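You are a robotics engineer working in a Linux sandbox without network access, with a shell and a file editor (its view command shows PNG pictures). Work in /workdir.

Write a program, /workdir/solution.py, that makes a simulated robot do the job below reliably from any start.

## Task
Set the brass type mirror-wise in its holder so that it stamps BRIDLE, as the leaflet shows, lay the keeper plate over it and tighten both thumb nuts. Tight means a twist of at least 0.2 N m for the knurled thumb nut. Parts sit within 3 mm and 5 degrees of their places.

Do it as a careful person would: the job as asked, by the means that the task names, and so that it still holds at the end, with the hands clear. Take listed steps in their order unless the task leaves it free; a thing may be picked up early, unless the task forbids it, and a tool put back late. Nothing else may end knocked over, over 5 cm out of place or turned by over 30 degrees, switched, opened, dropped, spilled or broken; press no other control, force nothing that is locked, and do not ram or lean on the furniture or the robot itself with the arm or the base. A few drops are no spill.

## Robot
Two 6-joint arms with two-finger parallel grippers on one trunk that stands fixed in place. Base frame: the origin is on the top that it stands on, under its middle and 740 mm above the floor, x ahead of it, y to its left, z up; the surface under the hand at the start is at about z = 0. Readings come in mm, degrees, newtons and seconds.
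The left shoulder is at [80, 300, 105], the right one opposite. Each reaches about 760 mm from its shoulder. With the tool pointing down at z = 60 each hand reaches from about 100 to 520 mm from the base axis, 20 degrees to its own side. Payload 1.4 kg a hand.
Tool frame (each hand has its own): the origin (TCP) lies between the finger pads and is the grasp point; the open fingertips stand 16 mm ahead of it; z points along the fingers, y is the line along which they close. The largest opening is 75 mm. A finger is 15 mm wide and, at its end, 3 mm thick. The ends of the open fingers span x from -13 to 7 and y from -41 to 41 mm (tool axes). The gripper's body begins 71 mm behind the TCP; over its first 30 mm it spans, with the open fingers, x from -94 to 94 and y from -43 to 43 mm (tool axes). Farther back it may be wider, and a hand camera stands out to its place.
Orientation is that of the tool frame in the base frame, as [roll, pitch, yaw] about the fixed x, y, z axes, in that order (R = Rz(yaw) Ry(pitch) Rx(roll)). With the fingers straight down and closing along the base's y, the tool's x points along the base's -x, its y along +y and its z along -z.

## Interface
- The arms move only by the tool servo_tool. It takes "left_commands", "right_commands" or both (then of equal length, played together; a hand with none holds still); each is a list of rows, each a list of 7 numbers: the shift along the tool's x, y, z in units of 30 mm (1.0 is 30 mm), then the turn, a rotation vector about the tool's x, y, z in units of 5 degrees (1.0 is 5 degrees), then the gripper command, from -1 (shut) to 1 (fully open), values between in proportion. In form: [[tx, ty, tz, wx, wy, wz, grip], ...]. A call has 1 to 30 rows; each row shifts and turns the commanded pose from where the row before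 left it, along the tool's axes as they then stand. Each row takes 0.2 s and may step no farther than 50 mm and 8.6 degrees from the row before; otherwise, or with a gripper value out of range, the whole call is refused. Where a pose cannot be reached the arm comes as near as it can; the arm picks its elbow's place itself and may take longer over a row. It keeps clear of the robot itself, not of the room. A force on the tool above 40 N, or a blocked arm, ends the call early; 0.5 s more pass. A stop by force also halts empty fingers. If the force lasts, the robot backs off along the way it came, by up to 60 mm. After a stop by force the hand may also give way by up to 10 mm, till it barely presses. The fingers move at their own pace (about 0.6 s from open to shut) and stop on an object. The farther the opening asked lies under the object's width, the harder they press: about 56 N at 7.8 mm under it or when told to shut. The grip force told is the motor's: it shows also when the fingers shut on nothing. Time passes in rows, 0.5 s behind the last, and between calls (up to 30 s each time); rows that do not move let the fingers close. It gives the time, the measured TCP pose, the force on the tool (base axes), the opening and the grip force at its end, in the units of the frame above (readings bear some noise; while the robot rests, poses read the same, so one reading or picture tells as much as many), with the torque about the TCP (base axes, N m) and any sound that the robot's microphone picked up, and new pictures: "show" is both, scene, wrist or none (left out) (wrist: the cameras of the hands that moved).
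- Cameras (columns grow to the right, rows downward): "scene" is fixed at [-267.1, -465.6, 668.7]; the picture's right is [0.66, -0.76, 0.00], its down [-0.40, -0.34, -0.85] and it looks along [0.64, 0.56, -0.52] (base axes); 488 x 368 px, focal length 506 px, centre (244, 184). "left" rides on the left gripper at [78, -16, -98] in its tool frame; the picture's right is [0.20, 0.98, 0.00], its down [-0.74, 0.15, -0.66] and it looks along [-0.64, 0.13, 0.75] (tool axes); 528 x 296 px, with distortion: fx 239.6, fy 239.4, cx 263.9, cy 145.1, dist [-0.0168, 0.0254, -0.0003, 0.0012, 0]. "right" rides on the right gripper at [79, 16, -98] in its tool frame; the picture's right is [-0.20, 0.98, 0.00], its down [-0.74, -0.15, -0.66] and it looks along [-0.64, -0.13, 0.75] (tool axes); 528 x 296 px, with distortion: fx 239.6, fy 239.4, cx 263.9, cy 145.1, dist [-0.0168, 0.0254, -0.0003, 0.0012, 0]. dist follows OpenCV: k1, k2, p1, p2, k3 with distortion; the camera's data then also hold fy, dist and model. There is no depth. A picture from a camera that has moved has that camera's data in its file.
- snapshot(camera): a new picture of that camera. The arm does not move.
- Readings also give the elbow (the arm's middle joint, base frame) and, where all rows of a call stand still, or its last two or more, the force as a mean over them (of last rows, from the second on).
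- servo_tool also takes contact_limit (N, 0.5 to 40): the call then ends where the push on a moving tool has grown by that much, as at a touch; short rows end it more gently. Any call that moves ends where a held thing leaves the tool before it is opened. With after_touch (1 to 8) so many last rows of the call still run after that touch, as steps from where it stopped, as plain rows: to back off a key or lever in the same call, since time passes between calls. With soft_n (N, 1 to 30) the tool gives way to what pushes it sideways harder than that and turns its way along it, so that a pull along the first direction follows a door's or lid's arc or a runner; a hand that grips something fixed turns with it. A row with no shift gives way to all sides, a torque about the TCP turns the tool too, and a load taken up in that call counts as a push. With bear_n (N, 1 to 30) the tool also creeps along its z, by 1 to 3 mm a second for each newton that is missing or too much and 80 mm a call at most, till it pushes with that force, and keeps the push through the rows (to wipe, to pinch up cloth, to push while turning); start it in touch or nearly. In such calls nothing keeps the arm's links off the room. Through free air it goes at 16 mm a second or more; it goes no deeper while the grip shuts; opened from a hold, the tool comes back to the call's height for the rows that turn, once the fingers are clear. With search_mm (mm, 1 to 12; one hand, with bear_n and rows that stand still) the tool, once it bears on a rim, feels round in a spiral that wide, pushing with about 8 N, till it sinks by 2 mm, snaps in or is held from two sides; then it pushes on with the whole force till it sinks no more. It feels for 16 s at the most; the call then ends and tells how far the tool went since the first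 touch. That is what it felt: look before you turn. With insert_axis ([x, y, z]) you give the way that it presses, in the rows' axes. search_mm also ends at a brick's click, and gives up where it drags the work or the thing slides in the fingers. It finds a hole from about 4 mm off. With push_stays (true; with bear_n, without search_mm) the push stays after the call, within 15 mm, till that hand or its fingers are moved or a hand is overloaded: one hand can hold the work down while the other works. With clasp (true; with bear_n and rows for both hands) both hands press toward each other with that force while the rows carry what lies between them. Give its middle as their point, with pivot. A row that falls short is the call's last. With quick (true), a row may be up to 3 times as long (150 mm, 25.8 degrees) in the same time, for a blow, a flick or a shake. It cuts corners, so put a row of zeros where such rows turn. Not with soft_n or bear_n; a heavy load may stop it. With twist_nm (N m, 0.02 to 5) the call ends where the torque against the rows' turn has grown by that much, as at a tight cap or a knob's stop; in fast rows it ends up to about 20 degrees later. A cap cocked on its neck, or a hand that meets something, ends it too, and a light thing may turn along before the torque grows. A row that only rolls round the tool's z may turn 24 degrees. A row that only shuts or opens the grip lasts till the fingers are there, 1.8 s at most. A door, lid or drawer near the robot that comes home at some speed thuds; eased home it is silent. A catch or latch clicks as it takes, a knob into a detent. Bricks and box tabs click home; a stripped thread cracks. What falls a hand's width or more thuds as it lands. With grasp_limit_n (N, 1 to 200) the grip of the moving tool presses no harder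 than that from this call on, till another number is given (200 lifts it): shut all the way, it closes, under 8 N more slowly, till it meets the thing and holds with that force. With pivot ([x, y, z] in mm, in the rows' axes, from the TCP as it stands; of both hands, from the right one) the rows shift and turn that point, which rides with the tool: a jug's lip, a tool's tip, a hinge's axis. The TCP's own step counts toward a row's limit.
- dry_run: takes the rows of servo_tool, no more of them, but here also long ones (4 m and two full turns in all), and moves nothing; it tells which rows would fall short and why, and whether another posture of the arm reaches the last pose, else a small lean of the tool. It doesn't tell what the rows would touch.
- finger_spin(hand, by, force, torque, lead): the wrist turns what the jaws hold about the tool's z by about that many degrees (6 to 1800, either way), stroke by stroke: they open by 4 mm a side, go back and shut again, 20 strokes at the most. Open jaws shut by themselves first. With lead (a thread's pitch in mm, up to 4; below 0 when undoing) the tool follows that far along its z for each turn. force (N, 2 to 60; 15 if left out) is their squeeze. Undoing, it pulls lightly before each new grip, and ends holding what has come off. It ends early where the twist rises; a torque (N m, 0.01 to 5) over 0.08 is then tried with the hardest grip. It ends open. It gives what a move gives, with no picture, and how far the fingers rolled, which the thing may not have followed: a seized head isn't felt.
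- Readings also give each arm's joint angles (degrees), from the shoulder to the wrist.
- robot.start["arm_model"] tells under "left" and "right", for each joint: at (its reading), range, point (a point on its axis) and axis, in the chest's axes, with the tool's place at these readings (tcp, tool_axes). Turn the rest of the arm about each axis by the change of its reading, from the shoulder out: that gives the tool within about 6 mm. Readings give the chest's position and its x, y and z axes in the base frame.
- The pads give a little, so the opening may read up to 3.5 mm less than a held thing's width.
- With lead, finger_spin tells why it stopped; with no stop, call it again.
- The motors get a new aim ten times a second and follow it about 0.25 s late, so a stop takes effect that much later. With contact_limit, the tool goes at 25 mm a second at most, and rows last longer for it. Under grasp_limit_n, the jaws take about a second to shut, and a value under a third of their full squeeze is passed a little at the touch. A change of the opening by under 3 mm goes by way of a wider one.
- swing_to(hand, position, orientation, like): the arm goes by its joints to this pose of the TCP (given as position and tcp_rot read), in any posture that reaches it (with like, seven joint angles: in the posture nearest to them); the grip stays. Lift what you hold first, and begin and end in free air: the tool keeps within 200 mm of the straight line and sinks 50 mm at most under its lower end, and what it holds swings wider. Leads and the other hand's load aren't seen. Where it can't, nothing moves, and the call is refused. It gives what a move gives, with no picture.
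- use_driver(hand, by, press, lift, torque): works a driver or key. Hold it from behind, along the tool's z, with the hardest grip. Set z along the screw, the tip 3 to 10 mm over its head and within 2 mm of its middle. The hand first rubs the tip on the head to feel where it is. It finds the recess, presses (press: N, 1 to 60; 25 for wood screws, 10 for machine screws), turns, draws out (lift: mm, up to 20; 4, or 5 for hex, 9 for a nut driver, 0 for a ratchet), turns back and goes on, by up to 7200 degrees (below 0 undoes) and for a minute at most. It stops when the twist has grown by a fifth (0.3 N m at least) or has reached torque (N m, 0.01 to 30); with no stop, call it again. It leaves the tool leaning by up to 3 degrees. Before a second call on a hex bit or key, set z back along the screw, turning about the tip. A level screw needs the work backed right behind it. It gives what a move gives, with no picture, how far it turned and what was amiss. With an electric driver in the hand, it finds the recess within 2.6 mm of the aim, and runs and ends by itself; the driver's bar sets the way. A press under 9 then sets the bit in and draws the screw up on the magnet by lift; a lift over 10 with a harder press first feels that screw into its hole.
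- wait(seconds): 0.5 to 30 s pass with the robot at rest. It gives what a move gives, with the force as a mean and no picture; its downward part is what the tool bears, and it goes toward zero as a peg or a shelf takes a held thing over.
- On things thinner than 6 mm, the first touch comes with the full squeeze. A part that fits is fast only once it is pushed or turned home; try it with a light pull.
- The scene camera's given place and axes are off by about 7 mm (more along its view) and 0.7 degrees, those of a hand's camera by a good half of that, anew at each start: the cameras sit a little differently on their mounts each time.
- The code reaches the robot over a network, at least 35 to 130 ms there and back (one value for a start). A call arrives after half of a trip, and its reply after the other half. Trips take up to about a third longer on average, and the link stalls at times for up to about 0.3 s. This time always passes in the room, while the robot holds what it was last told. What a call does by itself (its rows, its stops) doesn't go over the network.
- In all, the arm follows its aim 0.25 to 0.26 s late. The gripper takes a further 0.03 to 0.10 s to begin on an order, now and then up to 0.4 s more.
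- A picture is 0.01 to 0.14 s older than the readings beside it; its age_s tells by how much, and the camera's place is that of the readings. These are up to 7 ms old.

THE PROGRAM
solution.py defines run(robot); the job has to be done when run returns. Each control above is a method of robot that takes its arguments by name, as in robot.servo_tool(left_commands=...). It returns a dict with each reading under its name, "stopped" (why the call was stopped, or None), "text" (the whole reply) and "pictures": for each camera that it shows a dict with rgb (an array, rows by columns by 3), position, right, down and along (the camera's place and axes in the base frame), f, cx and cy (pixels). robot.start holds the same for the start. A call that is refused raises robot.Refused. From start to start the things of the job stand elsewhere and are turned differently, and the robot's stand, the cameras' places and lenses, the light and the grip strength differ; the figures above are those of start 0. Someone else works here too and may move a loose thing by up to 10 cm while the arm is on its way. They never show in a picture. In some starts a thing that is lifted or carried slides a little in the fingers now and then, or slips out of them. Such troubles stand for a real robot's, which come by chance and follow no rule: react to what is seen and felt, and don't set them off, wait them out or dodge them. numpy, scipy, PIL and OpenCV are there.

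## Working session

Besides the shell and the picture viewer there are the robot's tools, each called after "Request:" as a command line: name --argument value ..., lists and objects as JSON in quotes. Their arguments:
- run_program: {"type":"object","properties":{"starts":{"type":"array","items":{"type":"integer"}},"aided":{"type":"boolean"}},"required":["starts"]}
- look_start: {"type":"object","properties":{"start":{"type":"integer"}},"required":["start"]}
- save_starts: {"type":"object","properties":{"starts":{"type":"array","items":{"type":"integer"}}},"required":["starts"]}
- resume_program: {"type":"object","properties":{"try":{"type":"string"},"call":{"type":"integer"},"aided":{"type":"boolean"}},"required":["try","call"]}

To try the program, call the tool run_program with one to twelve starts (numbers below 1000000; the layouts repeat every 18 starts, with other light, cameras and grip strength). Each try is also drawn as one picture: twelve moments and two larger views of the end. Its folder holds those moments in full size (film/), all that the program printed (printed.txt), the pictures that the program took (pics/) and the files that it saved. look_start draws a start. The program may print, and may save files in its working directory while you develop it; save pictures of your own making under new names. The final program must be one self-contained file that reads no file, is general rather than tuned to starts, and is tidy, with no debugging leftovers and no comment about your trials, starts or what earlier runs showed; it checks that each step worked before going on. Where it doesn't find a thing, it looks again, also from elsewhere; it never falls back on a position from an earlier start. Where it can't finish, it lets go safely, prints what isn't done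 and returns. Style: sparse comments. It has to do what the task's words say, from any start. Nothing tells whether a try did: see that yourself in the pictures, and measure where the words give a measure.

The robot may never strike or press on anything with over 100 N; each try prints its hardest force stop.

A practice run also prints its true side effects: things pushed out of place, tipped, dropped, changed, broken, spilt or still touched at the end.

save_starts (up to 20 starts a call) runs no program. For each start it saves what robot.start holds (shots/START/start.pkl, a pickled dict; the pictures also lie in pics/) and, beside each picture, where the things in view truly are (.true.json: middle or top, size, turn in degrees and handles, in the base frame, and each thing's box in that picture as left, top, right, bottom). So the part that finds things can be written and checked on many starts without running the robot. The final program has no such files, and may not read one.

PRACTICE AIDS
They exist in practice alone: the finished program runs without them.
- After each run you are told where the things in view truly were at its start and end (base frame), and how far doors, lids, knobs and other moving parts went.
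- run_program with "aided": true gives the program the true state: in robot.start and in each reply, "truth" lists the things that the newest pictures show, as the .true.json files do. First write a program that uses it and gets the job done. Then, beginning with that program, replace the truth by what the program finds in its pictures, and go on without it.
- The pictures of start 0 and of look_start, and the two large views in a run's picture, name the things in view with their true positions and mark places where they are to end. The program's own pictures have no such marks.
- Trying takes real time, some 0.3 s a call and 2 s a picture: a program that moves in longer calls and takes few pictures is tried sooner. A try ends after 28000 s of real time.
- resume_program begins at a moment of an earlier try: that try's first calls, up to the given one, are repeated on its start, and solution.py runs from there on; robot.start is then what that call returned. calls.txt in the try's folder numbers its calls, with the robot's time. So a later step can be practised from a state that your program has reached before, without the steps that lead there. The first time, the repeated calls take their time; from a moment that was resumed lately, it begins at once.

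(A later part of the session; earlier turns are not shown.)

```bash
cd /workdir; cat src/d_*.py
```

```text
# ---------------------------------------------------------------- what is known of the table

FIT_FLOOR = np.diag(np.array([.25, .25, .35, .4, .4, .4]) ** 2)
WORK_AREA, TRAVEL_HEIGHT = ((90, 620), (-380, 620)), 62.0
SLABS = {
    'plate': (PLATE, BOARD + PLATE_REST, 7, [(-110, -68, -19, 19), (68, 110, -19, 19)],
              [(-110, 110, 32, 44), (-110, 110, -44, -32), (124, 136, -20, 20), (-136, -124, -20, 20),
               (-50, 50, -5, 5)]),
    'holder': (HOLDER, BOARD, 15, [(-112, -65, -24, 24), (-60, 60, -24, 24), (65, 112, -24, 24)],
               [(-110, 110, 42, 54), (-110, 110, -54, -42), (130, 142, -24, 24), (-142, -130, -24, 24)]),
}
# How a fallen part is sought: its shape, the grid (span, step, rise), the attitudes tried, and the doubt left.
FALLEN = {
    'block': (PLAIN_BLOCK, (39, 3, 3), attitudes(180, np.arange(0, 180, 22.5)), (2, 2, 2, 9, 9, 9)),
    'nut': (NUT, (60, 3, 4), attitudes(90, (0,)), (2, 2, 2, 9, 9, .1)),
    'plate': (PLATE, (80, 4, 6), attitudes(0, range(-180, 0, 3)), (5, 3, 4, 7, 3, 2)),
}
SALVAGED = np.array([2, 2, 1.5, 1.5, 1.5, 2])


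def resting(shift, angle):
    return np.array([shift, shift, .3, .2, .2, angle])


class Thing:
    """While an arm holds it, its pose is in that arm's tool frame."""

    def __init__(self, name, shape, where, slot):
        self.name, self.shape, self.pose, self.slot = name, shape, where, slot
        self.hand, self.seen, self.misses = None, -1, 0
        self.kind, self.title = ('block', f'the {name} block') if name in LETTERS else (name, f'the {name}')
        self.small = norm(shape.hi - shape.lo) < 100

    def where(self):
        return self.hand.tool @ self.pose if self.hand else self.pose

    def centre(self):
        return carry(self.where(), self.shape.centre)


class World:
    def __init__(self):
        self.arms, self.things, self.cov = [], [], np.zeros((0, 0))
        self.hints, self.vacated, self.glimpses, self.lost, self.fallen = [], [], {}, {}, None
        self.pictures, self.last_eye = 0, np.zeros(3)

    def extend(self, doubt):
        n = len(self.cov)
        self.cov = np.pad(self.cov, (0, len(doubt)))
        slot = np.arange(n, n + len(doubt))
        self.cov[slot, slot] = doubt ** 2
        return slot

    def add(self, name, shape, where, doubt, anchor=None):
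        thing = Thing(name, shape, where, self.extend(np.zeros(6)))
        self.relocate(thing, where, doubt, anchor or self.get('holder'))
        self.things.append(thing)
        return thing

    def all(self, name):
        return [thing for thing in self.things if thing.name == name]

    def get(self, name):
        return next(iter(self.all(name)), None)

    def sure(self, name):
        return [thing for thing in self.all(name) if not thing.misses]

    def forget(self, thing):
        self.things.remove(thing)
        if thing.slot[-1] == len(self.cov) - 1:
            self.cov = self.cov[:-6, :-6]

    def lose(self, thing):
        self.lost[thing.kind] = thing.centre()
        self.vacated.append(thing.centre())
        self.forget(thing)

    def miss(self, thing):
        thing.misses += 1
        self.vacated.append(thing.centre())
        if thing.misses > 1 and thing.small:
            self.lose(thing)

    def standing(self):
        return [thing for thing in self.things if not thing.hand and not thing.misses]

    def collides(self, shape, where, skip=None):
        points = carry(where, np.r_[shape.points, shape.boxes.mean(1)])
        return ((points[:, 2] < self.ground(points) - 4).mean() > .1
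                or any(other.shape.distance(carry(inv(other.pose), points)).min() < -3
                       for other in self.standing() if other is not skip))

    def ceiling(self):
        """The height at which the fingers pass over everything; what has fallen may have landed on something."""
        tops = [thing.centre()[2] + 26 for thing in self.things if thing.small and not thing.hand]
        return max(TRAVEL_HEIGHT + (35 if self.fallen else 0), 0, *tops)

    def inland(self, spots):
        """How far spots lie inside the edge of the work board, to which the holder is fixed."""
        return (BOARD_SIZE - np.abs(carry(inv(self.get('holder').pose), spots)[..., :2] - BOARD_CENTRE)).min(-1)

    def ground(self, spots):
        return BOARD * (self.inland(spots) > 0)

    def doubt_at(self, spot, shift, angle):
        """Near the board's edge a thing may stand on the board or on the table."""
        return resting(shift, angle) + (abs(self.inland(spot)) < 50) * np.array([3, 3, 6, 0, 0, 0])

    def hint(self, kind, spot):
        known = any(thing.kind == kind and norm(spot - thing.centre()) < 15 for thing in self.standing())
        if not known and all(norm(spot - other) > 25 for _, other in self.hints):
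            self.hints.append((kind, spot))

    def adopt(self, thing):
        """A newly found thing takes the place of the hints at it and of its former self."""
        self.hints = [hint for hint in self.hints if thing.shape.distance(carry(inv(thing.pose), [hint[1]]))[0] > 18]
        alike = self.all(thing.name)
        if len(alike) > (2 if thing.name in ('nut', 'block') else 1):
            former = max(alike[:-1], key=lambda other: (other.misses, -other.seen))
            for rider in self.riders(former):
                self.relocate(rider, thing.pose @ inv(former.pose) @ rider.pose, resting(2, 1), thing)
            self.forget(former)

    def riders(self, thing):
        return [other for other in self.things if thing.name == 'holder' and other.name != 'holder' and not other.hand
                and (np.abs(carry(inv(thing.pose), other.centre())[:2]) < thing.shape.hi[:2]).all()]

    def loosen(self, thing, doubt):
        slopes = np.zeros((len(self.cov), 6))
        for each in [thing] + self.riders(thing):
            slopes[each.slot] = adjoint(pose(thing.pose[:3, 3] - each.pose[:3, 3]))
        self.cov += slopes * np.square(doubt) @ slopes.T

    def relocate(self, thing, where, doubt, anchor=None, hand=None):
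        """The doubt is reckoned from the thing that serves as an anchor, or from the hand."""
        self.cov[thing.slot, :] = self.cov[:, thing.slot] = 0
        if anchor:
            slopes = adjoint(pose(anchor.pose[:3, 3] - where[:3, 3]))
            self.cov[thing.slot, :] = slopes @ self.cov[anchor.slot, :]
            self.cov[:, thing.slot] = self.cov[:, anchor.slot] @ slopes.T
        self.cov[thing.slot, thing.slot] += np.square(doubt)
        thing.pose, thing.hand, thing.misses = where, hand, 0

    def travelled(self, arm, angle):
        """The local play of an arm is forgotten as its joints move."""
        kept, slot = np.exp(-angle / 25), arm.slot[PLAY]
        change = np.zeros(len(arm.slot))
        change[PLAY] = (kept - 1) * arm.model.errors[PLAY]
        arm.model = arm.model.changed(change)
        self.cov[slot, :] *= kept
        self.cov[:, slot] *= kept
        self.cov[slot, slot] += (1 - kept ** 2) * ARM_DOUBT[PLAY] ** 2

    def expect(self, arm, thing, slopes):
        """A thing's pose in the camera and its slopes over the state; without a thing, the hand's own."""
        H = np.zeros((6, len(self.cov)))
        if thing is None or thing.hand:
            M = inv(arm.model.mount) @ (thing.pose if thing else np.eye(4))
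            H[:, arm.slot[MOUNT]] = -adjoint(inv(M))
        else:
            M = inv(arm.camera) @ thing.pose
            H[:, arm.slot] = -adjoint(inv(M)) @ slopes
        if thing:
            H[:, thing.slot] = np.kron(np.eye(2), thing.pose[:3, :3].T)
        return M, H

    def absorb(self, arm, thing, fit, slopes, floor):
        noise, total = 2 * np.eye(6) + fit.A @ floor @ fit.A.T, np.zeros(len(self.cov))
        for _ in range(2):
            M, H = self.expect(arm, thing, slopes)
            H = fit.A @ H
            gain = np.linalg.solve(H @ self.cov @ H.T + noise, H @ self.cov).T
            step = gain @ (fit.b - fit.A @ twist_of(inv(fit.M) @ M) + H @ total) - total
            total += step
            for each in self.arms:
                each.model = each.model.changed(step[each.slot])
            for each in self.things:
                d = step[each.slot]
                each.pose = pose(each.pose[:3, 3] + d[:3], turn(d[3:]) @ each.pose[:3, :3])
        self.cov -= gain @ H @ self.cov
        self.cov = (self.cov + self.cov.T) / 2


class Sighting:
    """One picture taken in: known things are followed, and what they leave unexplained is searched."""

    def __init__(self, world, arm, picture):
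        self.world, self.arm, self.view, self.colour = world, arm, View(picture), {}
        self.slopes = arm.model.camera_slopes(arm.q)
        world.pictures, world.last_eye = world.pictures + 1, arm.camera[:3, 3]
        if arm.finger_fits < 3 and arm.opening > 35 and not arm.held:
            self.fit_fingers()
        self.view.mask = self.view.hand_mask(arm.model.mount, arm.opening, 3 if arm.finger_fits else 20)
        for thing in sorted(world.things, key=self.rank):
            if thing.hand in (None, arm):
                self.follow(thing)
        for name in SLABS:
            if not world.sure(name):
                self.find_slab(name)
        if world.get('holder') and not world.sure('leaflet'):
            self.find_leaflet()
        self.searched = bool(world.get('holder') and world.get('leaflet'))
        if self.searched:
            world.hints = [(kind, spot) for kind, spot in world.hints
                           if not arm.in_sight(arm.camera, spot[None], self.view.mask, 360)]
            self.find_blocks()
            self.find_nuts()
        self.camera = arm.camera
        for block in world.sure('block'):
            if block.seen == world.pictures and not block.hand:
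                self.identify(block)
        arm.sightings += any(thing.seen == world.pictures for thing in world.things)

    def rank(self, thing):
        distance = norm(thing.centre() - self.arm.camera[:3, 3])
        return not thing.hand, thing.name != 'holder', thing.name == 'leaflet', distance

    def relative(self, thing):
        return self.world.expect(self.arm, thing, self.slopes)[0]

    def blockers(self, thing):
        return [(other.shape, self.relative(other)) for other in self.world.things
                if other is not thing and other.name != 'leaflet' and other.hand in (None, self.arm)
                and not other.misses and self.may_hide(other, thing, self.arm.camera[:3, 3])]

    def fit(self, thing, slack=(0,) * 6):
        M, H = self.world.expect(self.arm, thing, self.slopes)
        cov = H @ self.world.cov @ H.T + (H[:, thing.slot] * np.square(slack)) @ H[:, thing.slot].T + FIT_FLOOR
        return Fit(self.view, thing.shape, M, cov, self.blockers(thing)).best()

    @staticmethod
    def may_hide(near, far, eye):
        a, b = near.centre() - eye, far.centre() - eye
        size_a, size_b = (norm(thing.shape.hi - thing.shape.lo) / 2 for thing in (near, far))
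        return (norm(a) - size_a < norm(b) + size_b
                and norm(a / norm(a) - b / norm(b)) < size_a / norm(a) + size_b / norm(b))

    def accept(self, thing, fit):
        """A long part whose ends do not match tells nothing of its place along its length."""
        lengthwise = np.diag([100. * (thing.shape.long and fit.ends < .3), 0, 0, 0, 0, 0]) ** 2
        if thing.shape.long and fit.surprise > 60:
            self.world.loosen(thing, np.r_[np.abs(thing.pose[:3, :3] @ twist_of(inv(fit.prior) @ fit.M)[:3]), 0, 0, 0])
        self.world.absorb(self.arm, thing, fit, self.slopes, FIT_FLOOR + lengthwise)
        thing.seen, thing.misses = self.world.pictures, 0

    def fit_fingers(self):
        M, H = self.world.expect(self.arm, None, self.slopes)
        cov, view = H @ self.world.cov @ H.T, self.view
        plain, view.image = view.image, np.log(view.image) / 2
        fit = Fit(view, finger_shape(self.arm.opening), M, cov).best(3)
        view.image, view.tensors = plain, {}
        if fit.support > .6:
            self.world.absorb(self.arm, None, fit, self.slopes, FIT_FLOOR / 2)
            self.arm.finger_fits += 1

    def exposure(self, thing):
        """The share of a thing that should be in sight."""
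        points = carry(self.relative(thing), thing.shape.points)
        seen = self.view.sees(points, self.view.mask) & (norm(points, axis=1) < (380 if thing.small else 480))
        for shape, N in self.blockers(thing):
            seen &= ~shape.hides(carry(inv(N), points), inv(N)[:3, 3], 0)
        return seen.mean()

    def credible(self, thing, fit, new=False):
        """A clearly read letter makes up for faint edges, such as those between blocks in a row."""
        needed = .62 if new else .55 if thing.small else .45
        if fit.count < 25 or new and thing.shape.long and fit.ends < .3:
            return False
        if thing.name == 'nut' and not thing.hand and not self.nut_colours(fit.M, .5 if new else .85):
            return False
        if thing.name in LETTERS and not thing.hand:
            scores = read_letter(self.view, fit.M)
            if not scores:
                return not new and fit.support > needed
            own, rival = scores[thing.name, 0], best_rival(scores, thing.name)
            if own < (max(.78, rival + .08) if new else max(.5, rival - .05)):
                return False
            needed -= .22 * (own > max(.85, rival + .08))
        return fit.support > needed

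    def follow(self, thing):
        exposure = self.exposure(thing)
        if exposure < (.12 if not thing.small else .2 if thing.hand else .35):
            return
        fit = self.fit(thing)
        if not self.credible(thing, fit) or fit.support < .7 and thing.small:
            slack = (5, 1, 5, 1.5, 12, 1.5) if thing.hand else resting(6, 10 if thing.small else 2)
            wider = self.fit(thing, slack)
            if wider.support > max(fit.support + .1, .5 if thing.hand else .6) and self.credible(thing, wider):
                self.world.loosen(thing, slack)
                fit = wider
        if self.credible(thing, fit):
            self.accept(thing, fit)
        elif not (thing.hand or self.world.fallen):
            if exposure > .75 and norm(fit.prior[:3, 3]) < 300 if thing.small else exposure > .4:
                self.world.miss(thing)

    def try_new(self, name, shape, where, doubt):
        """Adds a thing if the picture bears it out. Being placed by this picture, it says nothing of the arm."""
        thing = self.world.add(name, shape, where, doubt)
        fit = self.fit(thing)
        if self.credible(thing, fit, True) and not (thing.small and self.world.collides(shape, where, thing)):
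            self.world.cov[thing.slot, thing.slot] += np.square([50, 50, 0, 0, 0, 6 * doubt[5]])
            self.accept(thing, fit)
            self.world.adopt(thing)
            return thing
        self.world.forget(thing)

    def covered(self, things, margin):
        mask = self.view.mask.copy()
        for thing in things:
            if thing.hand in (None, self.arm) and not thing.misses:
                mask |= self.view.silhouette(thing.shape, self.relative(thing))
        return grown(mask, margin) > 0

    def find_slab(self, name):
        shape, foot, height, inside, outside = SLABS[name]
        known = self.covered(self.world.things, 2)
        score, where = find_slab(self.view, self.arm.camera, known, foot + height, inside, outside, range(-180, 0, 4))
        moved = name == 'plate' and self.world.get('rests')
        found = score > .72 and not moved and self.try_new(name, shape, raised(where, -height), resting(12, 4))
        if not found and score > self.world.glimpses.get(name, (.45,))[0]:
            self.world.glimpses[name] = score, where

    def find_leaflet(self):
        for end in (1, -1):
            def mirrored(patches):
                return [(*sorted((end * x0, end * x1)), y0, y1) for x0, x1, y0, y1 in patches]
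            score, corner = find_slab(self.view, self.arm.camera, self.view.mask, BOARD + 2,
                                      mirrored([(-30, -4, 3, 14), (-130, -60, 3, 14), (-110, -50, 70, 100)]),
                                      mirrored([(-110, 0, -18, -4), (8, 34, -4, 10)]), range(-130, -49, 4))
            if score > .8:
                where = raised(corner, -1) @ pose((-210 * end, 0, 0), rot('x', LEAFLET_LEAN))
                behind_holder = abs((inv(self.world.get('holder').pose) @ where)[0, 3]) < 70
                if behind_holder and self.try_new('leaflet', LEAFLET, where, np.array([8, 8, .5, .3, .5, 3])):
                    return

    def on_level(self, uv, height):
        way = self.arm.camera[:3, :3] @ self.view.ray(uv)
        return self.arm.camera[:3, 3] + way * (height - self.arm.camera[2, 3]) / min(way[2], -1e-3)

    def spots(self, mask, height):
        """Blobs of a mask: each with its spot at that height over the ground and its size in square millimetres."""
        for blob, area, centre in blobs(mask, 30):
            spot = self.on_level(centre, self.world.ground(self.on_level(centre, BOARD + height)) + height)
            distance = norm(spot - self.arm.camera[:3, 3])
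            if distance < 430 and all(lo < v < hi for v, (lo, hi) in zip(spot, WORK_AREA)):
                yield blob, spot, area * (distance / self.view.f[0]) ** 2 / norm(self.view.ray(centre)) ** 3

    def find_blocks(self):
        def known():
            return self.covered([thing for thing in self.world.things if thing.kind in ('block', 'leaflet')], 3)

        self.colour['block'] = self.view.brass & ~known()
        brass = cv2.morphologyEx(self.colour['block'].astype(np.uint8), cv2.MORPH_CLOSE, np.ones((5, 5)))
        for blob, spot, size in self.spots(brass, 15):
            if size < 60 or known()[blob].mean() > .7:
                continue
            higher = self.on_level(self.view.project(carry(inv(self.arm.camera), spot)), spot[2] + POCKET_FLOOR + 8)
            in_pocket = (np.abs(carry(inv(self.world.get('holder').pose), higher)[:2]) < (65, 22)).all()
            found = (in_pocket and self.find_upright(raised(pose(higher), -23))
                     or self.find_upright(raised(pose(spot), -15)))
            if not found and size > 150:
                self.world.hint('block', spot)

    def find_upright(self, where, **limits):
        camera, doubt = self.arm.camera, self.world.doubt_at(where[:3, 3], 2, 5)
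        for score, letter, M in find_letter(self.view, inv(camera) @ where, **limits)[:2]:
            if score > .65 and self.may_be(letter) and self.try_new(letter, BLOCKS[letter], camera @ M, doubt):
                return True
        return False

    def may_be(self, letter):
        return not any(block.hand or block.seen == self.world.pictures for block in self.world.all(letter))

    def nut_colours(self, M, darker_than):
        uv = self.view.project(carry(M, ring(0, 11.5, 8.5, 16)[:, :3]))[None]
        dark, grey = sample(self.view.shade, uv) < darker_than, sample(self.view.grey.astype(np.uint8), uv) > 0
        return np.mean(dark & grey) > .7

    def find_nuts(self):
        small = self.covered([thing for thing in self.world.things if thing.small or thing.name == 'leaflet'], 0)
        self.colour['nut'], self.colour['plate'] = self.view.grey & (self.view.shade < .85) & ~small, self.view.grey
        dark = (self.view.grey & (self.view.shade < .45) & ~self.covered(self.world.things, 4)).astype(np.uint8)
        for blob, spot, size in self.spots(cv2.morphologyEx(dark, cv2.MORPH_OPEN, np.ones((3, 3))), 7):
            if 120 < size < 1000 and len(self.world.sure('nut')) < 2:
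                around = grown(blob.astype(np.uint8), 8) > grown(blob.astype(np.uint8), 4)
                found = self.try_new('nut', NUT, flat(*spot[:2], spot[2] - 7, 0), self.world.doubt_at(spot, 4, .1))
                if not found and self.view.wood[around].mean() > .5:
                    self.world.hint('nut', spot)

    def share_of(self, kind, points):
        """How much of the picture round each point has the colour of such a part."""
        share = cv2.GaussianBlur(self.colour[kind].astype(np.float32), (0, 0), 7 if kind == 'nut' else 12)
        return sample(share, self.view.project(carry(inv(self.camera), points))[None])[0]

    def salvage(self, earlier, kind, spot):
        """Searches this picture and an earlier one for a part that may lie any way up and on anything."""
        world, both, (shape, (span, step, rise), turns, doubt) = self.world, (earlier, self), FALLEN[kind]
        centres = grid(*(np.arange(c - span, c + span, step) for c in spot[:2]), np.arange(5, 72, rise))
        shares = np.min([each.share_of(kind, centres) for each in both], 0)
        likeliest = np.argsort(-shares)[:2000 if kind == 'block' else 15000]
        centres = centres[likeliest[shares[likeliest] > (.6 if kind == 'nut' else .08)]]
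        if not len(centres):
            return
        blockers = [(thing.shape, thing.pose) for thing in world.standing() if norm(thing.centre() - spot) < 200]
        stereo = Stereo([each.view for each in both], [each.camera for each in both], shape, blockers, doubt)
        options = []
        for support, where in stereo.candidates(centres, turns):
            match = 1
            if kind == 'block':
                match = np.mean([brass_match(each.view, inv(each.camera) @ where, each.colour[kind]) for each in both])
            if support > .6 and support + match / 2 > .88 and not world.collides(shape, where):
                options.append((support + match / 2, where))
        if not options:
            return
        where = max(options, key=lambda option: option[0])[1]
        if kind == 'nut' and tilt(where) < 15:
            where = flat(*(carry(where, shape.centre) - shape.centre), 0)
        thing = world.add(kind, shape, where, SALVAGED)
        world.adopt(thing)
        if kind == 'block' and not self.identify(thing):
            earlier.identify(thing)

    def identify(self, block):
        """Gives a block its letter if that can be read."""
        scores = read_letter(self.view, inv(self.camera) @ block.pose)
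        for (letter, spin), score in scores.items():
            if score > max(.7, best_rival(scores, letter) + .08) and self.may_be(letter):
                self.world.forget(block)
                self.world.adopt(self.world.add(letter, BLOCKS[letter], block.pose @ flat(0, 0, 0, spin), SALVAGED))
                return True
        return False
```

```bash
cd /workdir; cat src/e_*.py
```

```text
# ---------------------------------------------------------------- arms

SIDE_WALL, UNSEEN_BEYOND = 690.0, 460.0
RANDOM = np.random.default_rng(1)


class Arm:
    def __init__(self, robot, world, side):
        self.robot, self.world, self.side, self.name = robot, world, side, 'left' if side > 0 else 'right'
        self.slot, self.grip, self.held = world.extend(ARM_DOUBT), 1.0, None
        self.finger_fits = self.sightings = self.width = 0
        world.arms.append(self)
        picture = robot.start['pictures'][self.name]
        u, _, v = np.linalg.svd(np.array([picture['right'], picture['down'], picture['along']]).T)
        reading = self.reading_in(robot.start)
        self.lens, self.q = Lens(picture), inverse(reading, side)
        self.model = Calibration(side, inv(reading) @ pose(picture['position'], u @ v), np.zeros(len(ARM_DOUBT)))
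        self.read(robot.start)
        self.aim = self.reading

    def reading_in(self, reply):
        roll, pitch, yaw = reply[self.name + '_tcp_rot']
        return pose(reply[self.name + '_position'], rot('z', yaw) @ rot('y', pitch) @ rot('x', roll))

    def read(self, reply):
        self.reading = self.reading_in(reply)
        self.opening, self.moment = reply[self.name + '_gripper_width'], np.array(reply[self.name + '_moment'])
        q = inverse(self.reading, self.side)
        if q is not None:
            self.world.travelled(self, np.abs(q - self.q).max())
            self.q = q

    @property
    def tool(self):
        return self.model.tool(self.q)

    @property
    def camera(self):
        return self.model.camera(self.q)

    # ---- room to move

    def outline(self, T, opening, load):
        points = hand_points(round(opening))
        return carry(T, points if load is None else np.r_[points, load])

    @property
    def load(self):
        return carry(self.held.pose, self.held.shape.points) if self.held else None

    def lowest(self, T):
        return self.outline(T, self.opening, self.load)[:, 2].min()

    @property
    def other(self):
        return next(arm for arm in self.world.arms if arm is not self)

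    def clearance(self, q, opening, load=None, skip=(), other_q=Q_PARK):
        """Least distance, up to 20, of the fingers, their load and the arm's bulk from everything known."""
        fine, balls = self.outline(self.model.tool(q), opening, load), self.balls(q)
        points, radii = np.r_[fine, balls[:, :3]], np.r_[np.zeros(len(fine)), balls[:, 3] + 5]
        far = np.r_[self.other.balls(other_q), [(*self.other.model.tool(other_q)[:3, 3], 60)]]
        bulk = slice(-len(balls) - 40, None)
        gaps = [20, (balls[:, 2] - balls[:, 3]).min() - BOARD - 5, (SIDE_WALL - np.abs(points[:, 1]) - radii).min(),
                (norm(balls[:, None, :3] - far[:, :3], axis=2) - balls[:, 3:] - far[:, 3]).min() - 30,
                (POLE.distance(points[bulk]) - radii[bulk]).min() - 10, self.own_gap(q, opening)]
        if not self.world.get('leaflet'):
            gaps.append((UNSEEN_BEYOND + .45 * points[:, 2] - points[:, 0] - radii).min())
        low = points[:, 2] - radii < 110
        obstacles = [(thing.shape, thing.pose) for thing in self.world.things if not thing.hand and thing not in skip]
        obstacles += [(UNKNOWN, flat(*spot[:2], 0, 0)) for _, spot in self.world.hints]
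        for shape, where in obstacles:
            near = low & (norm(points - where[:3, 3], axis=1) - radii < norm(shape.hi) + 20) | (shape is LEAFLET)
            if near.any():
                gap = (shape.distance(carry(inv(where), points[near])) - radii[near]).min()
                gaps.append(gap - 6 * (shape is LEAFLET))
        return min(gaps)

    def balls(self, q):
        balls = arm_balls(q + self.model.offsets(q), self.side)
        return np.c_[carry(self.model.base, balls[:, :3]), balls[:, 3]]

    def own_gap(self, q, opening):
        """How far the hand keeps from its own arm's plinth and upper link, beyond what the robot demands."""
        elbow, _, T = links(q, self.side)
        base = arm_base(self.side)
        if norm(T[:2, 3] - base[:2]) > 330:
            return 20
        fingers, balls = carry(T, hand_points(round(opening))), arm_balls(q, self.side)[8:]
        points, radii = np.r_[fingers, balls[:, :3]], np.r_[np.zeros(len(fingers)), balls[:, 3]]
        shoulder = base + rot('z', -self.side * q[0])[:, 0] * SHOULDER
        gaps = np.minimum(PLINTH.distance(points - base) - 20, segment_distance(points, shoulder, elbow) - 55)
        return (gaps - radii).min()

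    def above(self, T, load):
        return raised(T, max(0, self.world.ceiling() + 2 - self.outline(T, 20, load)[:, 2].min()))

    def can_work(self, T, opening, load, skip, room=2.5, margin=5.0):
        """Whether the hand can come straight down to T."""
        top, hand = self.above(T, load), self.outline(T, opening, None)
        if (hand[:, 2] < self.world.ground(hand) + 2).any():
            return False
        for height in (0, top[2, 3] - T[2, 3], 18):
            q = self.model.joints(raised(T, height), margin)
            if q is None or self.clearance(q, opening, load, skip) < room:
                return False
        return True

    def route(self, goal):
        """Joint steps to the goal, bowed upward or aside as far as it takes to pass over everything."""
        floor = min(self.world.ceiling() - 6, self.lowest(self.tool) - 1, self.lowest(self.model.tool(goal)) - 1)
        gap = functools.partial(self.clearance, opening=self.opening, load=self.load, other_q=self.other.q)
        room = min(6, gap(self.q) - 1, gap(goal) - 1)
        bows = [(0, -lift, fold, 0, 0, 0) for lift, fold in ((0, 0), (3, 0), (6, 0), (10, 4), (18, 14), (28, 26))]
        for bow in bows + list(RANDOM.normal((0, -15, 10, 0, 0, 0), (15, 12, 15, 15, 15, 5), (25, 6))):
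            s = np.linspace(0, 1, 3 + int(np.abs(goal - self.q).max() / 5))[1:, None]
            path = self.q + s * (goal - self.q) + np.sin(np.pi * s) * bow
            if (all(in_range(q, 1) and in_range(q + self.model.offsets(q), 0) for q in path[:-1])
                    and all(self.lowest(self.model.tool(q)) > floor for q in path[:-1])
                    and all(gap(q) > room for q in path[:-1])):
                return path
        return None

    # ---- moving

    def play(self, poses, rest=0, start=None, **options):
        """Leads the hand through poses, as the readings have them, from where it is. Tells why it was stopped."""
        poses = [self.reading if start is None else start, *poses]
        steps = [twist_of(inv(a) @ b) for a, b in zip(poses, poses[1:])] + [np.zeros(6)] * rest
        rows = [[*map(float, step / (30, 30, 30, 5, 5, 5)), float(self.grip)] for step in steps]
        self.aim = poses[-1]
        for first in range(0, len(rows), 30):
            last = first + 30 >= len(rows)
            wanted = {name: value for name, value in options.items() if last or name != 'show'}
            if self.call(**{self.name + '_commands': rows[first:first + 30]}, **wanted):
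                self.aim = self.reading
                return self.reply['stopped']
        return None

    def call(self, **arguments):
        try:
            self.reply = self.robot.servo_tool(**arguments)
        except self.robot.Refused as refusal:
            raise Setback(f'a move was refused: {refusal}')
        for arm in self.world.arms:
            arm.read(self.reply)
        if self.held and self.opening < self.width - 8:
            thing, self.held = self.held, None
            self.world.lose(thing)
            self.world.fallen = thing.kind
            self.set_opening(self.width + 8)
            raise Setback(f'{thing.title} slipped out of the hand')
        return self.reply['stopped']

    def poses_along(self, path, stride=36.0, swing=7.0):
        """Poses at even steps along a path of joints."""
        path = np.r_[[self.q], path]
        poses = [forward(q, self.side) for q in path]
        steps = np.array([twist_of(inv(a) @ b) for a, b in zip(poses, poses[1:])])
        rows = np.maximum(norm(steps[:, :3], axis=1) / stride, norm(steps[:, 3:], axis=1) / swing)
        length = np.r_[0, np.cumsum(rows + 1e-6)]
        marks = np.linspace(0, length[-1], 1 + int(np.ceil(length[-1])))[1:]
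        return [forward(q, self.side) for q in np.array([np.interp(marks, length, joint) for joint in path.T]).T]

    def travel(self, goal):
        self.rise()
        for _ in range(3):
            path = self.route(goal)
            if path is None:
                raise Setback(f'the {self.name} arm has no free way')
            stopped = self.play(self.poses_along(path), 1)
            if stopped and 'left the tool' not in stopped:
                raise Setback(f'the {self.name} arm was stopped on its way')
            if np.abs(self.q - goal).max() < 5:
                return

    def line(self, start, T, stride):
        """Read poses that lead the true tool straight to T."""
        q = self.model.joints(T, 0.5)
        if q is None:
            raise Setback(f'the {self.name} arm cannot reach')
        d = twist_of(inv(start) @ forward(q, self.side))
        n = int(np.ceil(max(norm(d[:3]) / stride, norm(d[3:]) / min(8.5, 3 + stride / 2), 1e-3)))
        return [start @ twist(d * (i + 1) / n) for i in range(n)]

    def move(self, T, stride=20.0, **options):
        return self.play(self.line(self.reading, T, stride), **options)

    def press(self, targets, stride=3.0, **options):
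        """Leads the aim on from where it was left; the soft joints turn what the hand lags behind into force."""
        poses = [self.aim]
        for T in targets:
            nearer = [self.tool @ twist(share * twist_of(inv(self.tool) @ T)) for share in (1, .85, .7, .5, .3)]
            poses += self.line(poses[-1], next((N for N in nearer if self.model.joints(N, .5) is not None), T), stride)
        return self.play(poses[1:], start=self.aim, **options)

    def ease(self, share=.65):
        self.play([self.aim @ twist(share * twist_of(inv(self.aim) @ self.reading))], 1, self.aim)

    def error(self, T):
        """What the true tool lacks to T, in the base's axes."""
        return np.r_[T[:3, 3] - self.tool[:3, 3], turn_of(T @ inv(self.tool))]

    def settle(self, T, shift, angle, tries=5):
        """The joints stick, so the hand is nudged until it is near enough."""
        for _ in range(tries):
            error = self.error(T)
            if norm(error[:2]) < shift and abs(error[2]) < 1.5 * shift and norm(error[3:]) < angle:
                return True
            self.move(T)
        return False

    def lower(self, T, limit=22):
        """Comes down to T, and tells whether nothing was in the way."""
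        if norm(self.error(T)[:2]) > 8 and not self.settle(raised(T, -self.error(T)[2]), 8, 5, 2):
            raise Setback(f'the {self.name} hand does not get to where it should come down')
        for _ in range(3):
            before = self.tool[2, 3]
            if not self.move(T, 5, contact_limit=limit):
                return True
            if before - self.tool[2, 3] < 2:
                break
        return self.error(T)[2] > -3

    def rise(self):
        for _ in range(4):
            missing = self.world.ceiling() - self.lowest(self.tool)
            if missing < 4:
                return
            for lift in (missing + 2, missing / 2):
                if self.model.joints(raised(self.tool, lift), 1) is not None:
                    self.move(raised(self.tool, lift))
                    break
            else:
                self.play(self.poses_along([self.q - (0, min(missing / 6 + 1, 8), 0, 0, 0, 0)], 15))

    def set_opening(self, opening, wait=True):
        """Without waiting, the fingers get there during the next move."""
        self.grip, self.opening = np.clip(opening / 37.5 - 1, -1, 1), opening
        if wait:
            self.await_fingers(opening, 3)

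    def grasp(self, width):
        """Shuts the fingers and tells whether they hold something that wide."""
        self.set_opening(0, False)
        return self.await_fingers(width - 1, 4)

    def await_fingers(self, opening, rows):
        for _ in range(3):
            self.play([], rows, self.aim)
            if abs(self.opening - opening) < 3.2:
                return True
        return False

    def parked(self):
        return np.abs(self.q - Q_PARK).max() < 8

    def park(self):
        if not self.parked():
            self.travel(Q_PARK)

    # ---- looking

    def look(self):
        self.play([], 1, self.aim, show='wrist')
        return Sighting(self.world, self, self.reply['pictures'][self.name])

    def in_sight(self, camera, points, mask, reach):
        away = camera[:3, 3] - points
        distance = norm(away, axis=1)
        return self.lens.sees(carry(inv(camera), points), mask, 18) & (distance < reach) & (away[:, 2] > .58 * distance)

    def viewpoint(self, points, reach):
        """Joints from which the camera sees the most of these points, with the number seen."""
        mask, found = self.lens.hand_mask(self.model.mount, self.opening, 16), []
        height = self.world.ceiling() + (0 if self.sightings > 2 else 25)
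        for target in points[RANDOM.integers(len(points), size=700)]:
            lean, roll, spin = RANDOM.uniform((-15, -35, -110), (40, 35, 110))
            across, up, far = RANDOM.uniform((-.6, -.45, .55), (.6, .1, .95))
            facing = rot('z', azimuth(target - arm_base(self.side)))
            R = facing @ rot('y', -lean) @ rot('x', roll) @ rot('z', spin) @ DOWN
            ray = np.array([across, up, 1])
            T = pose(target - R @ carry(self.model.mount, ray / norm(ray) * far * reach), R)
            q = self.model.joints(T, 5)
            if q is not None and self.lowest(T) > height:
                seen = self.in_sight(T @ self.model.mount, points, mask, reach).sum()
                novelty = min(1, .5 + norm(carry(T, self.model.mount[:3, 3]) - self.world.last_eye) / 220)
                found.append((seen * novelty * (1 - np.abs(q - self.q).max() / 900), seen, q))
        for _, seen, q in sorted(found, key=lambda entry: -entry[0])[:60]:
            if seen and self.clearance(q, self.opening, self.load) > 10:
                return seen, q
        return 0, None
```

```bash
cd /workdir; cat src/f_*.py; cat dev/x9.py dev/rp.py
```

```text
# ---------------------------------------------------------------- finding things

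class Scout:
    def __init__(self, robot):
        self.world = World()
        self.arms = [Arm(robot, self.world, side) for side in (1, -1)]
        self.cells = grid(np.arange(120, 590, 25), np.arange(-340, 600, 25), (BOARD + 15,))
        self.unseen, self.bare = np.ones(len(self.cells), bool), np.zeros(len(self.cells), bool)
        for arm in self.arms:
            Sighting(self.world, arm, robot.start['pictures'][arm.name])

    def use(self, arm):
        for other in self.arms:
            if other is not arm:
                other.park()
        return arm

    def look(self, arm):
        sighting = arm.look()
        view = sighting.view
        if sighting.searched:
            seen = arm.in_sight(arm.camera, self.cells, grown(view.mask, 12), 350)
            patch = self.cells[:, None] + np.r_[ring(0, -15, 28, 8)[:, :3], [(0, 0, -15)]]
            wood = sample(view.wood.astype(np.uint8), view.project(carry(inv(arm.camera), patch)))
            self.unseen &= ~seen
            self.bare |= seen & wood.all(1)
        return sighting

    def look_at(self, points, reach):
        """Takes a picture of as many of the points as one arm can see."""
        options = [(*arm.viewpoint(points, reach), arm) for arm in self.arms]
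        seen, q, arm = max(options, key=lambda option: option[0] * (1 if option[2].parked() else 1.3))
        if not seen:
            return None
        self.use(arm).travel(q)
        return self.look(arm)

    def find_holder(self):
        for attempt in range(10):
            if self.world.sure('holder'):
                return
            ahead = shifted(flat(420, 110, BOARD, -90), RANDOM.normal(0, (8 * attempt, 15 * attempt, 0)))
            _, glimpse = self.world.glimpses.pop('holder', (0, ahead))
            patch = grid(np.linspace(-140, 140, 9), (-50, 0, 50), (0,))
            self.look_at(carry(glimpse if attempt % 2 else ahead, patch), 380)
        raise Setback('the holder was not found')

    def find_leaflet(self):
        for attempt in range(8):
            if self.world.sure('leaflet'):
                return
            end = self.world.get('holder').pose @ flat(210 if attempt % 2 else -210, 0, 0, 0)
            self.look_at(carry(end, grid(np.linspace(-120, 120, 7), (100, 140, 200), (0,))), 430)
        raise Setback('the leaflet was not found')

    def hints(self, kind):
        return [spot for what, spot in self.world.hints if what == kind]

    def likely_spots(self, kind):
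        world = self.world
        spots = [world.lost[kind]] if kind in world.lost else []
        spots += [thing.centre() for thing in world.things if thing.kind == kind and thing.misses]
        spots += [world.glimpses[kind][1][:3, 3]] if kind in world.glimpses else []
        return [np.r_[spot[:2], BOARD + 15] for spot in spots + self.hints(kind)]

    def examine(self, kind, spot, found):
        """Looks at a spot from two sides for a part that may lie any way up."""
        (span, reach), sightings = (110, 380) if kind == 'plate' else (35, 270), []
        self.world.glimpses.pop(kind, None)
        for _ in range(2):
            sightings.append(self.look_at(spot + grid((-35, 0, 35), (-span, 0, span), (-8, 18)), reach))
            near = [hint for hint in self.hints(kind) if norm(hint - spot) < 130]
            if found() or not sightings[-1] or kind == 'block' and not near:
                return
            spot = min(near, key=lambda hint: norm(hint - spot), default=spot)
        sightings[1].salvage(sightings[0], kind, spot)

    def search(self, what, kind, found):
        """Examines the likely spots and sweeps what is unseen of the table, round after round."""
        world, visited, rounds = self.world, [], 0
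        for _ in range(36):
            if found():
                world.lost.pop(kind, None)
                world.glimpses.pop(kind, None)
                world.fallen = None if world.fallen == kind else world.fallen
                return found()
            while world.vacated:
                self.unseen |= norm((self.cells - world.vacated.pop())[:, :2], axis=1) < 125
            self.unseen &= LEAFLET.distance(carry(inv(world.get('leaflet').pose), self.cells)) > 15
            spots = [spot for spot in self.likely_spots(kind) if all(norm(spot - other) > 30 for other in visited)]
            if spots:
                visited.append(spots[0])
                self.examine(kind, spots[0] + RANDOM.normal(0, (12 * rounds, 12 * rounds, 0)), found)
            elif self.unseen.sum() < 5 or not self.look_at(self.cells[self.unseen], 340):
                self.unseen[:], visited, rounds = True, [], rounds + 1
        raise Setback(f'{what} was not found')

    def plate(self):
        return self.search('the plate', 'plate', lambda: self.world.sure('plate'))[0]

    def nuts(self):
        self.search('a nut', 'nut', lambda: len(self.world.sure('nut')) > 1)
        return self.world.sure('nut')

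    def block(self, letter):
        """The block with this letter, or else one that lies with its letter out of sight."""
        sure = self.world.sure
        return self.search(f'the {letter} block', 'block', lambda: sure(letter) or sure('block'))[-1]

    def survey(self):
        for arm in self.arms:
            arm.set_opening(0)
        self.find_holder()
        self.find_leaflet()
        self.search('the board', None, lambda: self.unseen.mean() < .2)
        self.world.lost['plate'] = carry(self.world.get('holder').pose, (0, -110, 0))
        plate = self.plate()
        self.world.add('rests', RESTS, flat(*plate.pose[:2, 3], BOARD, heading(plate.pose)), resting(3, 1), plate)


# ---------------------------------------------------------------- handling things

LEANS = (0, 10, -10, 20, -20, 30, -30, 40, -40)


class Grasp:
    """The tool's pose on a part: fingers round its upright axis, leaning about the line along which they close."""

    def __init__(self, yaw, lean, width, depth, cost=0, aside=0, slope=15):
        self.width, self.cost, self.aside, self.slope = width, abs(lean) + cost, np.array([0, aside, 0]), slope
        R = rot('z', yaw) @ rot('y', lean) @ DOWN
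        T = pose(self.aside - R @ (0, 0, 10), R)
        self.pose = raised(T, depth - carry(T, hand_points(20))[:, 2].min())


def upright_grasps(thing):
    if thing.name == 'plate':
        return [Grasp(yaw, lean, 46, 3) for yaw in (0, 180) for lean in LEANS[:5]]
    if thing.name == 'nut':
        return [Grasp(yaw, lean, 26, 3) for yaw in range(0, 360, 30) for lean in LEANS]
    return [Grasp(yaw + half, lean, width, depth, cost)
            for yaw, width, depth, cost in ((0, 22, 14.5, 0), (90, 20, 12.5, 5))
            for half in (0, 180) for lean in LEANS]


def righting_grasps(thing):
    """Grasps from above of a part that lies any way up; those that let it be set down more upright cost less."""
    up, grips = thing.pose[2, :3], [(0, 22, 21.5), (90, 20, 17), (0, 32, 6)]
    if thing.name == 'nut':
        grips = [(yaw, 26, 6) for yaw in range(0, 180, 30)]
    for (yaw, width, height), half, lean, lift in itertools.product(grips, (0, 180), range(-175, 180, 7), (0, 3, 6, 9)):
        grasp = Grasp(yaw + half, lean, width, 0)
        _, across, ahead = grasp.pose[:3, :3].T
        steep = np.degrees(np.arccos(np.clip(-up @ ahead, -1, 1)))
        grasp.pose[:3, 3] = (0, 0, height) - 10 * ahead + lift * (up - across * (up @ across))
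        grasp.cost = 2 * max(0, abs(lean) - 35) + steep / 2 + 4 * lift + 60 * abs(up @ across) + width - 20
        if steep < 43 and thing.shape.distance(carry(grasp.pose, hand_points(width + 2))).min() > 0:
            yield grasp


def rail_grasps():
    """Grasps of the plate by one rail, which the jaws turn square however it slopes."""
    return [Grasp(yaw, lean, 10.3, 1, 10 + slope, aside, slope)
            for yaw, lean, aside, slope in itertools.product((0, 180), LEANS, (-17.75, 17.75), (0, 12))]


def lies(thing):
    return not thing.hand and (thing.name == 'block' or tilt(thing.pose) > (15 if thing.small else 7))


class Handler(Scout):
    setbacks = 0

    def ranked(self, grasps):
        """Each grasp with each arm, the best first; setbacks stir the order, so that a mistake is not repeated."""
        options = [(arm, grasp) for grasp in grasps for arm in self.arms]
        for _, grasp in options:
            grasp.cost += RANDOM.uniform(0, 6 * self.setbacks)
        return sorted(options, key=lambda option: option[1].cost)

    def approach(self, where, grasp):
        """The hand's pose for a grasp, kept near level across the fingers and with their tips off the ground."""
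        T = where @ grasp.pose
        slope, axis = np.degrees(np.arcsin(T[2, 1])), np.cross(UP, T[:3, 1])
        excess = slope - np.clip(slope, -grasp.slope, grasp.slope)
        T = swung(T, turn(axis / norm(axis) * excess), carry(T, (0, 0, 10)))
        fingers = hand_points(grasp.width + 18)
        tips = carry(T, fingers[fingers[:, 2] > 0])
        return raised(T, np.clip((self.world.ground(tips) + 2.5 - tips[:, 2]).max(), 0, 6))

    def can_take(self, arm, thing, where, grasp, room=2.5, margin=5.0):
        T = self.approach(where, grasp)
        return (arm.can_work(T, grasp.width + 18, None, [thing], room, margin)
                and arm.clearance(arm.model.joints(T, margin), grasp.width - 4, None, [thing]) > min(room, 1) - 1)

    @staticmethod
    def can_set(arm, thing, where, grip, width, room, margin):
        """Whether the hand, holding the thing by grip, can set it down there and let go."""
        return arm.can_work(where @ grip, width + 14, carry(inv(grip), thing.shape.points), [thing], room, margin)

    def can_place(self, arm, thing, place, grip, width, room=.5, margin=5.0):
        """The same for its place on the holder, where only the fingers need room."""
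        T, skip = place @ grip, [thing] + self.world.all('holder') * (thing.name == 'plate')
        q, load = arm.model.joints(T, margin), carry(inv(grip), thing.shape.points)
        return (q is not None and arm.model.joints(arm.above(T, load), margin) is not None
                and all(arm.clearance(q, width + gap, None, skip) > room for gap in (-4, 8, 2)))

    def nearest_place(self, arm, q, thing, places, grip, width, **limits):
        """The place that takes the least motion from the joints q, with that motion."""
        goals = [(arm.model.joints(place @ grip, 0), place) for place in places]
        options = [(np.abs(goal - q).max(), place) for goal, place in goals if goal is not None]
        for motion, place in sorted(options, key=lambda option: option[0]):
            if self.can_place(arm, thing, place, grip, width, **limits):
                return motion, place
        return None, None

    def final_grasps(self, thing, places):
        finals = [(arm, grasp) for arm, grasp in self.ranked(upright_grasps(thing))
                  if any(self.can_place(arm, thing, place, grasp.pose, grasp.width) for place in places)]
        if not finals:
            raise Setback(f'no hand can reach the place of {thing.title}')
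        return finals

    def free_spots(self, thing, arms):
        """Spots on the bare board, the handiest for these arms first."""
        spots = self.cells[self.bare & (self.world.inland(self.cells) > 45)]
        for other in self.world.things:
            if other is not thing:
                spots = spots[other.shape.distance(carry(inv(other.where()), spots)) > 45]
        for _, hint in self.world.hints:
            spots = spots[norm(spots - hint, axis=1) > 60]
        reaches = np.array([norm(spots - arm_base(arm.side), axis=1) for arm in arms])
        return spots[np.argsort(np.abs(reaches - 330).max(0) + .25 * norm(spots - thing.centre(), axis=1))]

    def resting_place(self, thing, arm, grip, width):
        """The plate's rests or the bare board: upright if the hand can lean that far, else its top toward the arm."""
        for rests, yaw in itertools.product(self.world.sure('rests') * (thing.name == 'plate'), (0, 180)):
            if self.can_set(arm, thing, rests.pose @ flat(0, 0, PLATE_REST, yaw), grip, width, -1.5, 3):
                return rests.pose @ flat(0, 0, PLATE_REST, yaw)
        lean, spots = np.degrees(np.arctan2(grip[2, 0], -grip[2, 2])), self.free_spots(thing, [arm])[:60:3]
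        topples = 60 if thing.name == 'nut' else 28
        tilts = [max(abs(lean) - most, 0) for most in (40, 30, 15, 0)]
        for angle in dict.fromkeys(90 if topples < angle < 90 else angle for angle in tilts):
            rest = pose(R=turn(-np.sign(lean) * angle * grip[:3, 1]))
            rest = raised(rest, -carry(rest, thing.shape.points)[:, 2].min())
            for spot, yaw in itertools.product(spots, sorted(range(-150, 181, 30), key=abs)):
                where = flat(*spot[:2], BOARD, yaw + azimuth(arm_base(arm.side) - spot) - azimuth(rest[:, 2])) @ rest
                if self.can_set(arm, thing, where, grip, width, 4, 8):
                    return where
        return None

    def waypoints(self, thing, source, finals):
        """Poses on the board from which the thing can be taken to its place, with the cost of that grasp."""
        for spot in self.free_spots(thing, [source, finals[0][0]])[:60:3]:
            for yaw in range(0, 360, 30) if thing.name != 'nut' else (0,):
                where = flat(*spot[:2], BOARD, yaw)
                for arm, grasp in finals[:24]:
                    if self.can_take(arm, thing, where, grasp, 6, 12):
                        yield grasp.cost, where
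                        break

    def best_waypoint(self, thing, arm, grip, width, finals):
        options = []
        for cost, where in self.waypoints(thing, arm, finals):
            for yaw in range(0, 360, 30) if thing.name == 'nut' else (0,):
                if self.can_set(arm, thing, where @ flat(0, 0, 0, yaw), grip, width, 8, 8):
                    options.append((cost, where @ flat(0, 0, 0, yaw)))
                    break
            if options and (options[-1][0] <= finals[0][1].cost or len(options) > 8):
                break
        return min(options, key=lambda option: option[0])[1] if options else None

    def choose_grasp(self, thing, places):
        """An arm and a grasp that take the thing to one of the places, or else to a waypoint."""
        def effort(option):
            arm, grasp = option
            q = arm.model.joints(self.approach(thing.pose, grasp))
            return grasp.cost + self.nearest_place(arm, q, thing, places, grasp.pose, grasp.width)[0] / 10

        finals = self.final_grasps(thing, places)
        for room in (2.5, 1):
            direct = list(itertools.islice(((arm, grasp) for arm, grasp in finals
                                            if self.can_take(arm, thing, thing.pose, grasp, room)), 8))
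            if direct:
                return min(direct, key=effort)
        for room, (arm, grasp) in itertools.product((5, 2.5, 1), self.ranked(upright_grasps(thing))):
            if self.can_take(arm, thing, thing.pose, grasp, room):
                if self.best_waypoint(thing, arm, grasp.pose, grasp.width, finals) is not None:
                    return arm, grasp
        return None

    def hover(self, arm, T):
        q = arm.model.joints(arm.above(T, arm.load), 1)
        if q is None:
            raise Setback(f'the {arm.name} arm cannot reach')
        self.use(arm).travel(q)
        self.look(arm)

    def pick(self, thing, arm, grasp):
        """Takes a thing up; tells whether it was still as the grasp was planned."""
        self.use(arm).rise()
        arm.set_opening(grasp.width + 18, False)
        self.hover(arm, self.approach(thing.pose, grasp))
        if thing not in self.world.things:
            return False
        if thing.seen != self.world.pictures:
            self.world.miss(thing)
        if thing.misses or not self.can_take(arm, thing, thing.pose, grasp, .5, 2):
            return False
        T = self.approach(thing.pose, grasp)
        arm.settle(arm.above(T, None), 2.5, 2)
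        if not arm.lower(raised(T, 5)):
            raise Setback(f'something was in the way of {thing.title}')
        arm.settle(T, 1.2, 1.5)
        in_hand = inv(arm.tool) @ thing.pose
        if not arm.grasp(grasp.width):
            arm.set_opening(grasp.width + 18)
            self.world.lose(thing)
            raise Setback(f'{thing.title} was not caught')
        self.world.relocate(thing, self.squared(thing, in_hand, grasp), (1.5, .4, 1.5, .8, 2, .8), hand=arm)
        arm.held, arm.width = thing, grasp.width
        arm.rise()
        return True

    @staticmethod
    def squared(thing, in_hand, grasp):
        """The jaws centre a thing and turn it square to them."""
        R = rot('y', turn_of(in_hand @ grasp.pose)[1]) @ grasp.pose[:3, :3].T
        gripped = thing.shape.centre + grasp.aside
        return pose(carry(in_hand, gripped) * (1, 0, 1) - R @ gripped, R)

    def release(self, arm, where, doubt, gap=14):
        thing, arm.held = arm.held, None
        self.world.relocate(thing, where, doubt, self.world.get('holder'))
        arm.set_opening(arm.width + gap)
        arm.rise()

    def set_aside(self, arm, where):
        thing = arm.held
        self.hover(arm, where @ inv(thing.pose))
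        if not self.can_set(arm, thing, where, inv(thing.pose), arm.width, 1 if thing.small else -2, 1):
            raise Setback(f'something was in the way of setting {thing.title} down')
        T = where @ inv(thing.pose)
        arm.lower(raised(T, 6))
        arm.settle(raised(T, 4), 3, 1.2)
        arm.lower(raised(arm.tool, carry(where, thing.shape.points)[:, 2].min() - arm.lowest(arm.tool) - 2), 14)
        arm.ease()
        now = thing.where()
        self.release(arm, flat(*now[:2, 3], where[2, 3], heading(now)), resting(2, 3))
        if tilt(where) > 2 or thing.name == 'block':
            self.world.lose(thing)

    def put_down(self, arm):
        thing = arm.held
        where = self.resting_place(thing, arm, inv(thing.pose), arm.width)
        if where is None:
            raise Setback(f'there is no room to set {thing.title} down')
        self.set_aside(arm, where)

    def move_aside(self, thing):
        """Takes a part, whichever way it lies, and sets it down where there is room."""
        if thing.name == 'plate':
            grasps = rail_grasps() + upright_grasps(thing) * (not lies(thing))
        else:
            grasps = righting_grasps(thing) if lies(thing) else upright_grasps(thing)
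        for room, (arm, grasp) in itertools.product((3, 1), self.ranked(grasps)):
            if self.can_take(arm, thing, thing.pose, grasp, room):
                if self.resting_place(thing, arm, grasp.pose, grasp.width) is not None:
                    if self.pick(thing, arm, grasp):
                        self.put_down(arm)
                    return
        self.world.lose(thing)
        raise Setback(f'no hand can take {thing.title}')

    def fetch(self, locate, places):
        """Gets a thing into a hand that can set it at one of the places, by way of the board if need be."""
        for _ in range(10):
            thing = locate()
            choice = None if lies(thing) else self.choose_grasp(thing, places())
            if not choice:
                self.move_aside(thing)
            elif self.pick(thing, *choice):
                arm, grip = thing.hand, inv(thing.pose)
                _, place = self.nearest_place(arm, arm.q, thing, places(), grip, arm.width)
                if place is None:
                    _, place = self.nearest_place(arm, arm.q, thing, places(), grip, arm.width, room=-.7, margin=2)
                if place is not None:
                    return arm, place
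                where = self.best_waypoint(thing, arm, grip, arm.width, self.final_grasps(thing, places()))
                if where is None:
                    self.put_down(arm)
                else:
                    self.set_aside(arm, where)
        raise Setback(f'{thing.title} could not be brought to its place')
LIMIT = 5000
_insist = Job.insist
def _linsist(self, step, *a):
    say(f'==== [{REC.n}] {step.__name__} {a} t={time.time() - REC.t0:.0f}')
    r = _insist(self, step, *a); checkpoint(self, f'{step.__name__} {a}')
    h = next((t for t in REC.fresh if tname(t) == 'holder'), None)
    if h: say('     true', h['centre'], h['yaw'], [(tname(t), *carry(inv(flat(*h['centre'][:2], 0, h['yaw'])), t['centre']).round(1).tolist(), t['yaw'], t['tilt']) for t in REC.fresh if tname(t) not in (None, 'leaflet', 'holder') and norm(np.array(t['centre'][:2]) - h['centre'][:2]) < 105])
    return r
Job.insist = _linsist
_stroke = Job.stroke
def _lstroke(arm, aim, first, last):
    r = _stroke(arm, aim, first, last); say(f'   stroke {first}..{last} ->', r, 'M', arm.moment[2], 'open', arm.opening, 'err', arm.error(aim(r[0]))); return r
Job.stroke = staticmethod(_lstroke)
_call = Arm.call
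def _lcall(self, **kw):
    try: return _call(self, **kw)
    finally:
        for l in self.reply['text'].split('\n'):
            if 'sound' in l or 'hear' in l: say(f'   [{REC.n}]', l)
Arm.call = _lcall
_run = run
def run(robot):
    robot = begin(robot)
    try: _run(robot)
    except Exception: traceback.print_exc(file=sys.stdout); traceback.print_exc(file=LOG)
    finish()
"""rp.py run cols scale pics... : re-runs the sightings from their saved states and draws them"""
from lib import *
exec(open('/workdir/dev/wrap.py').read().replace('Sighting.__init__ = _logged', ''), vars(sol))
def records(path):
    out = []
    with open(path, 'rb') as f:
        while True:
            try: out.append(pickle.load(f))
            except Exception: return out
def redo(rec):
    n, data, name, pic, truth = rec; w = sol.load_world(data); arm = next(a for a in w.arms if a.name == name)
    return Sighting(w, arm, pic)
def rundir(r):
    import glob; return glob.glob(f'/workdir/runs/*{r}')[-1] if not os.path.isdir(r) else r
if __name__ == '__main__':
    R = records(rundir(sys.argv[1]) + '/sight.pkl'); ims = []; k = float(sys.argv[3])
    first = pickle.loads(R[0][1])['world']['pictures']
    ids = [i for a in sys.argv[4:] for i in (range(int(a.split('-')[0]), int(a.split('-')[-1]) + 1))] or range(first + 1, first + len(R) + 1)
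    for i in ids:
        rec = R[i - 1 - first]; S = redo(rec); im = overlay(S, rec[3]['rgb'], k) if k > 0 else np.ascontiguousarray(cv2.resize(rec[3]['rgb'], None, fx=-k, fy=-k, interpolation=cv2.INTER_CUBIC)[::-1, ::-1, ::-1])
        cv2.putText(im, f'{i} [{rec[0]}]', (4, 14), 0, .5, (0, 255, 255), 1); ims.append(im)
        print(i, sol.truth_errors(S.world, rec[4], S.arm)[:230])
    montage(ims, '/tmp/m.png', int(sys.argv[2]))
```

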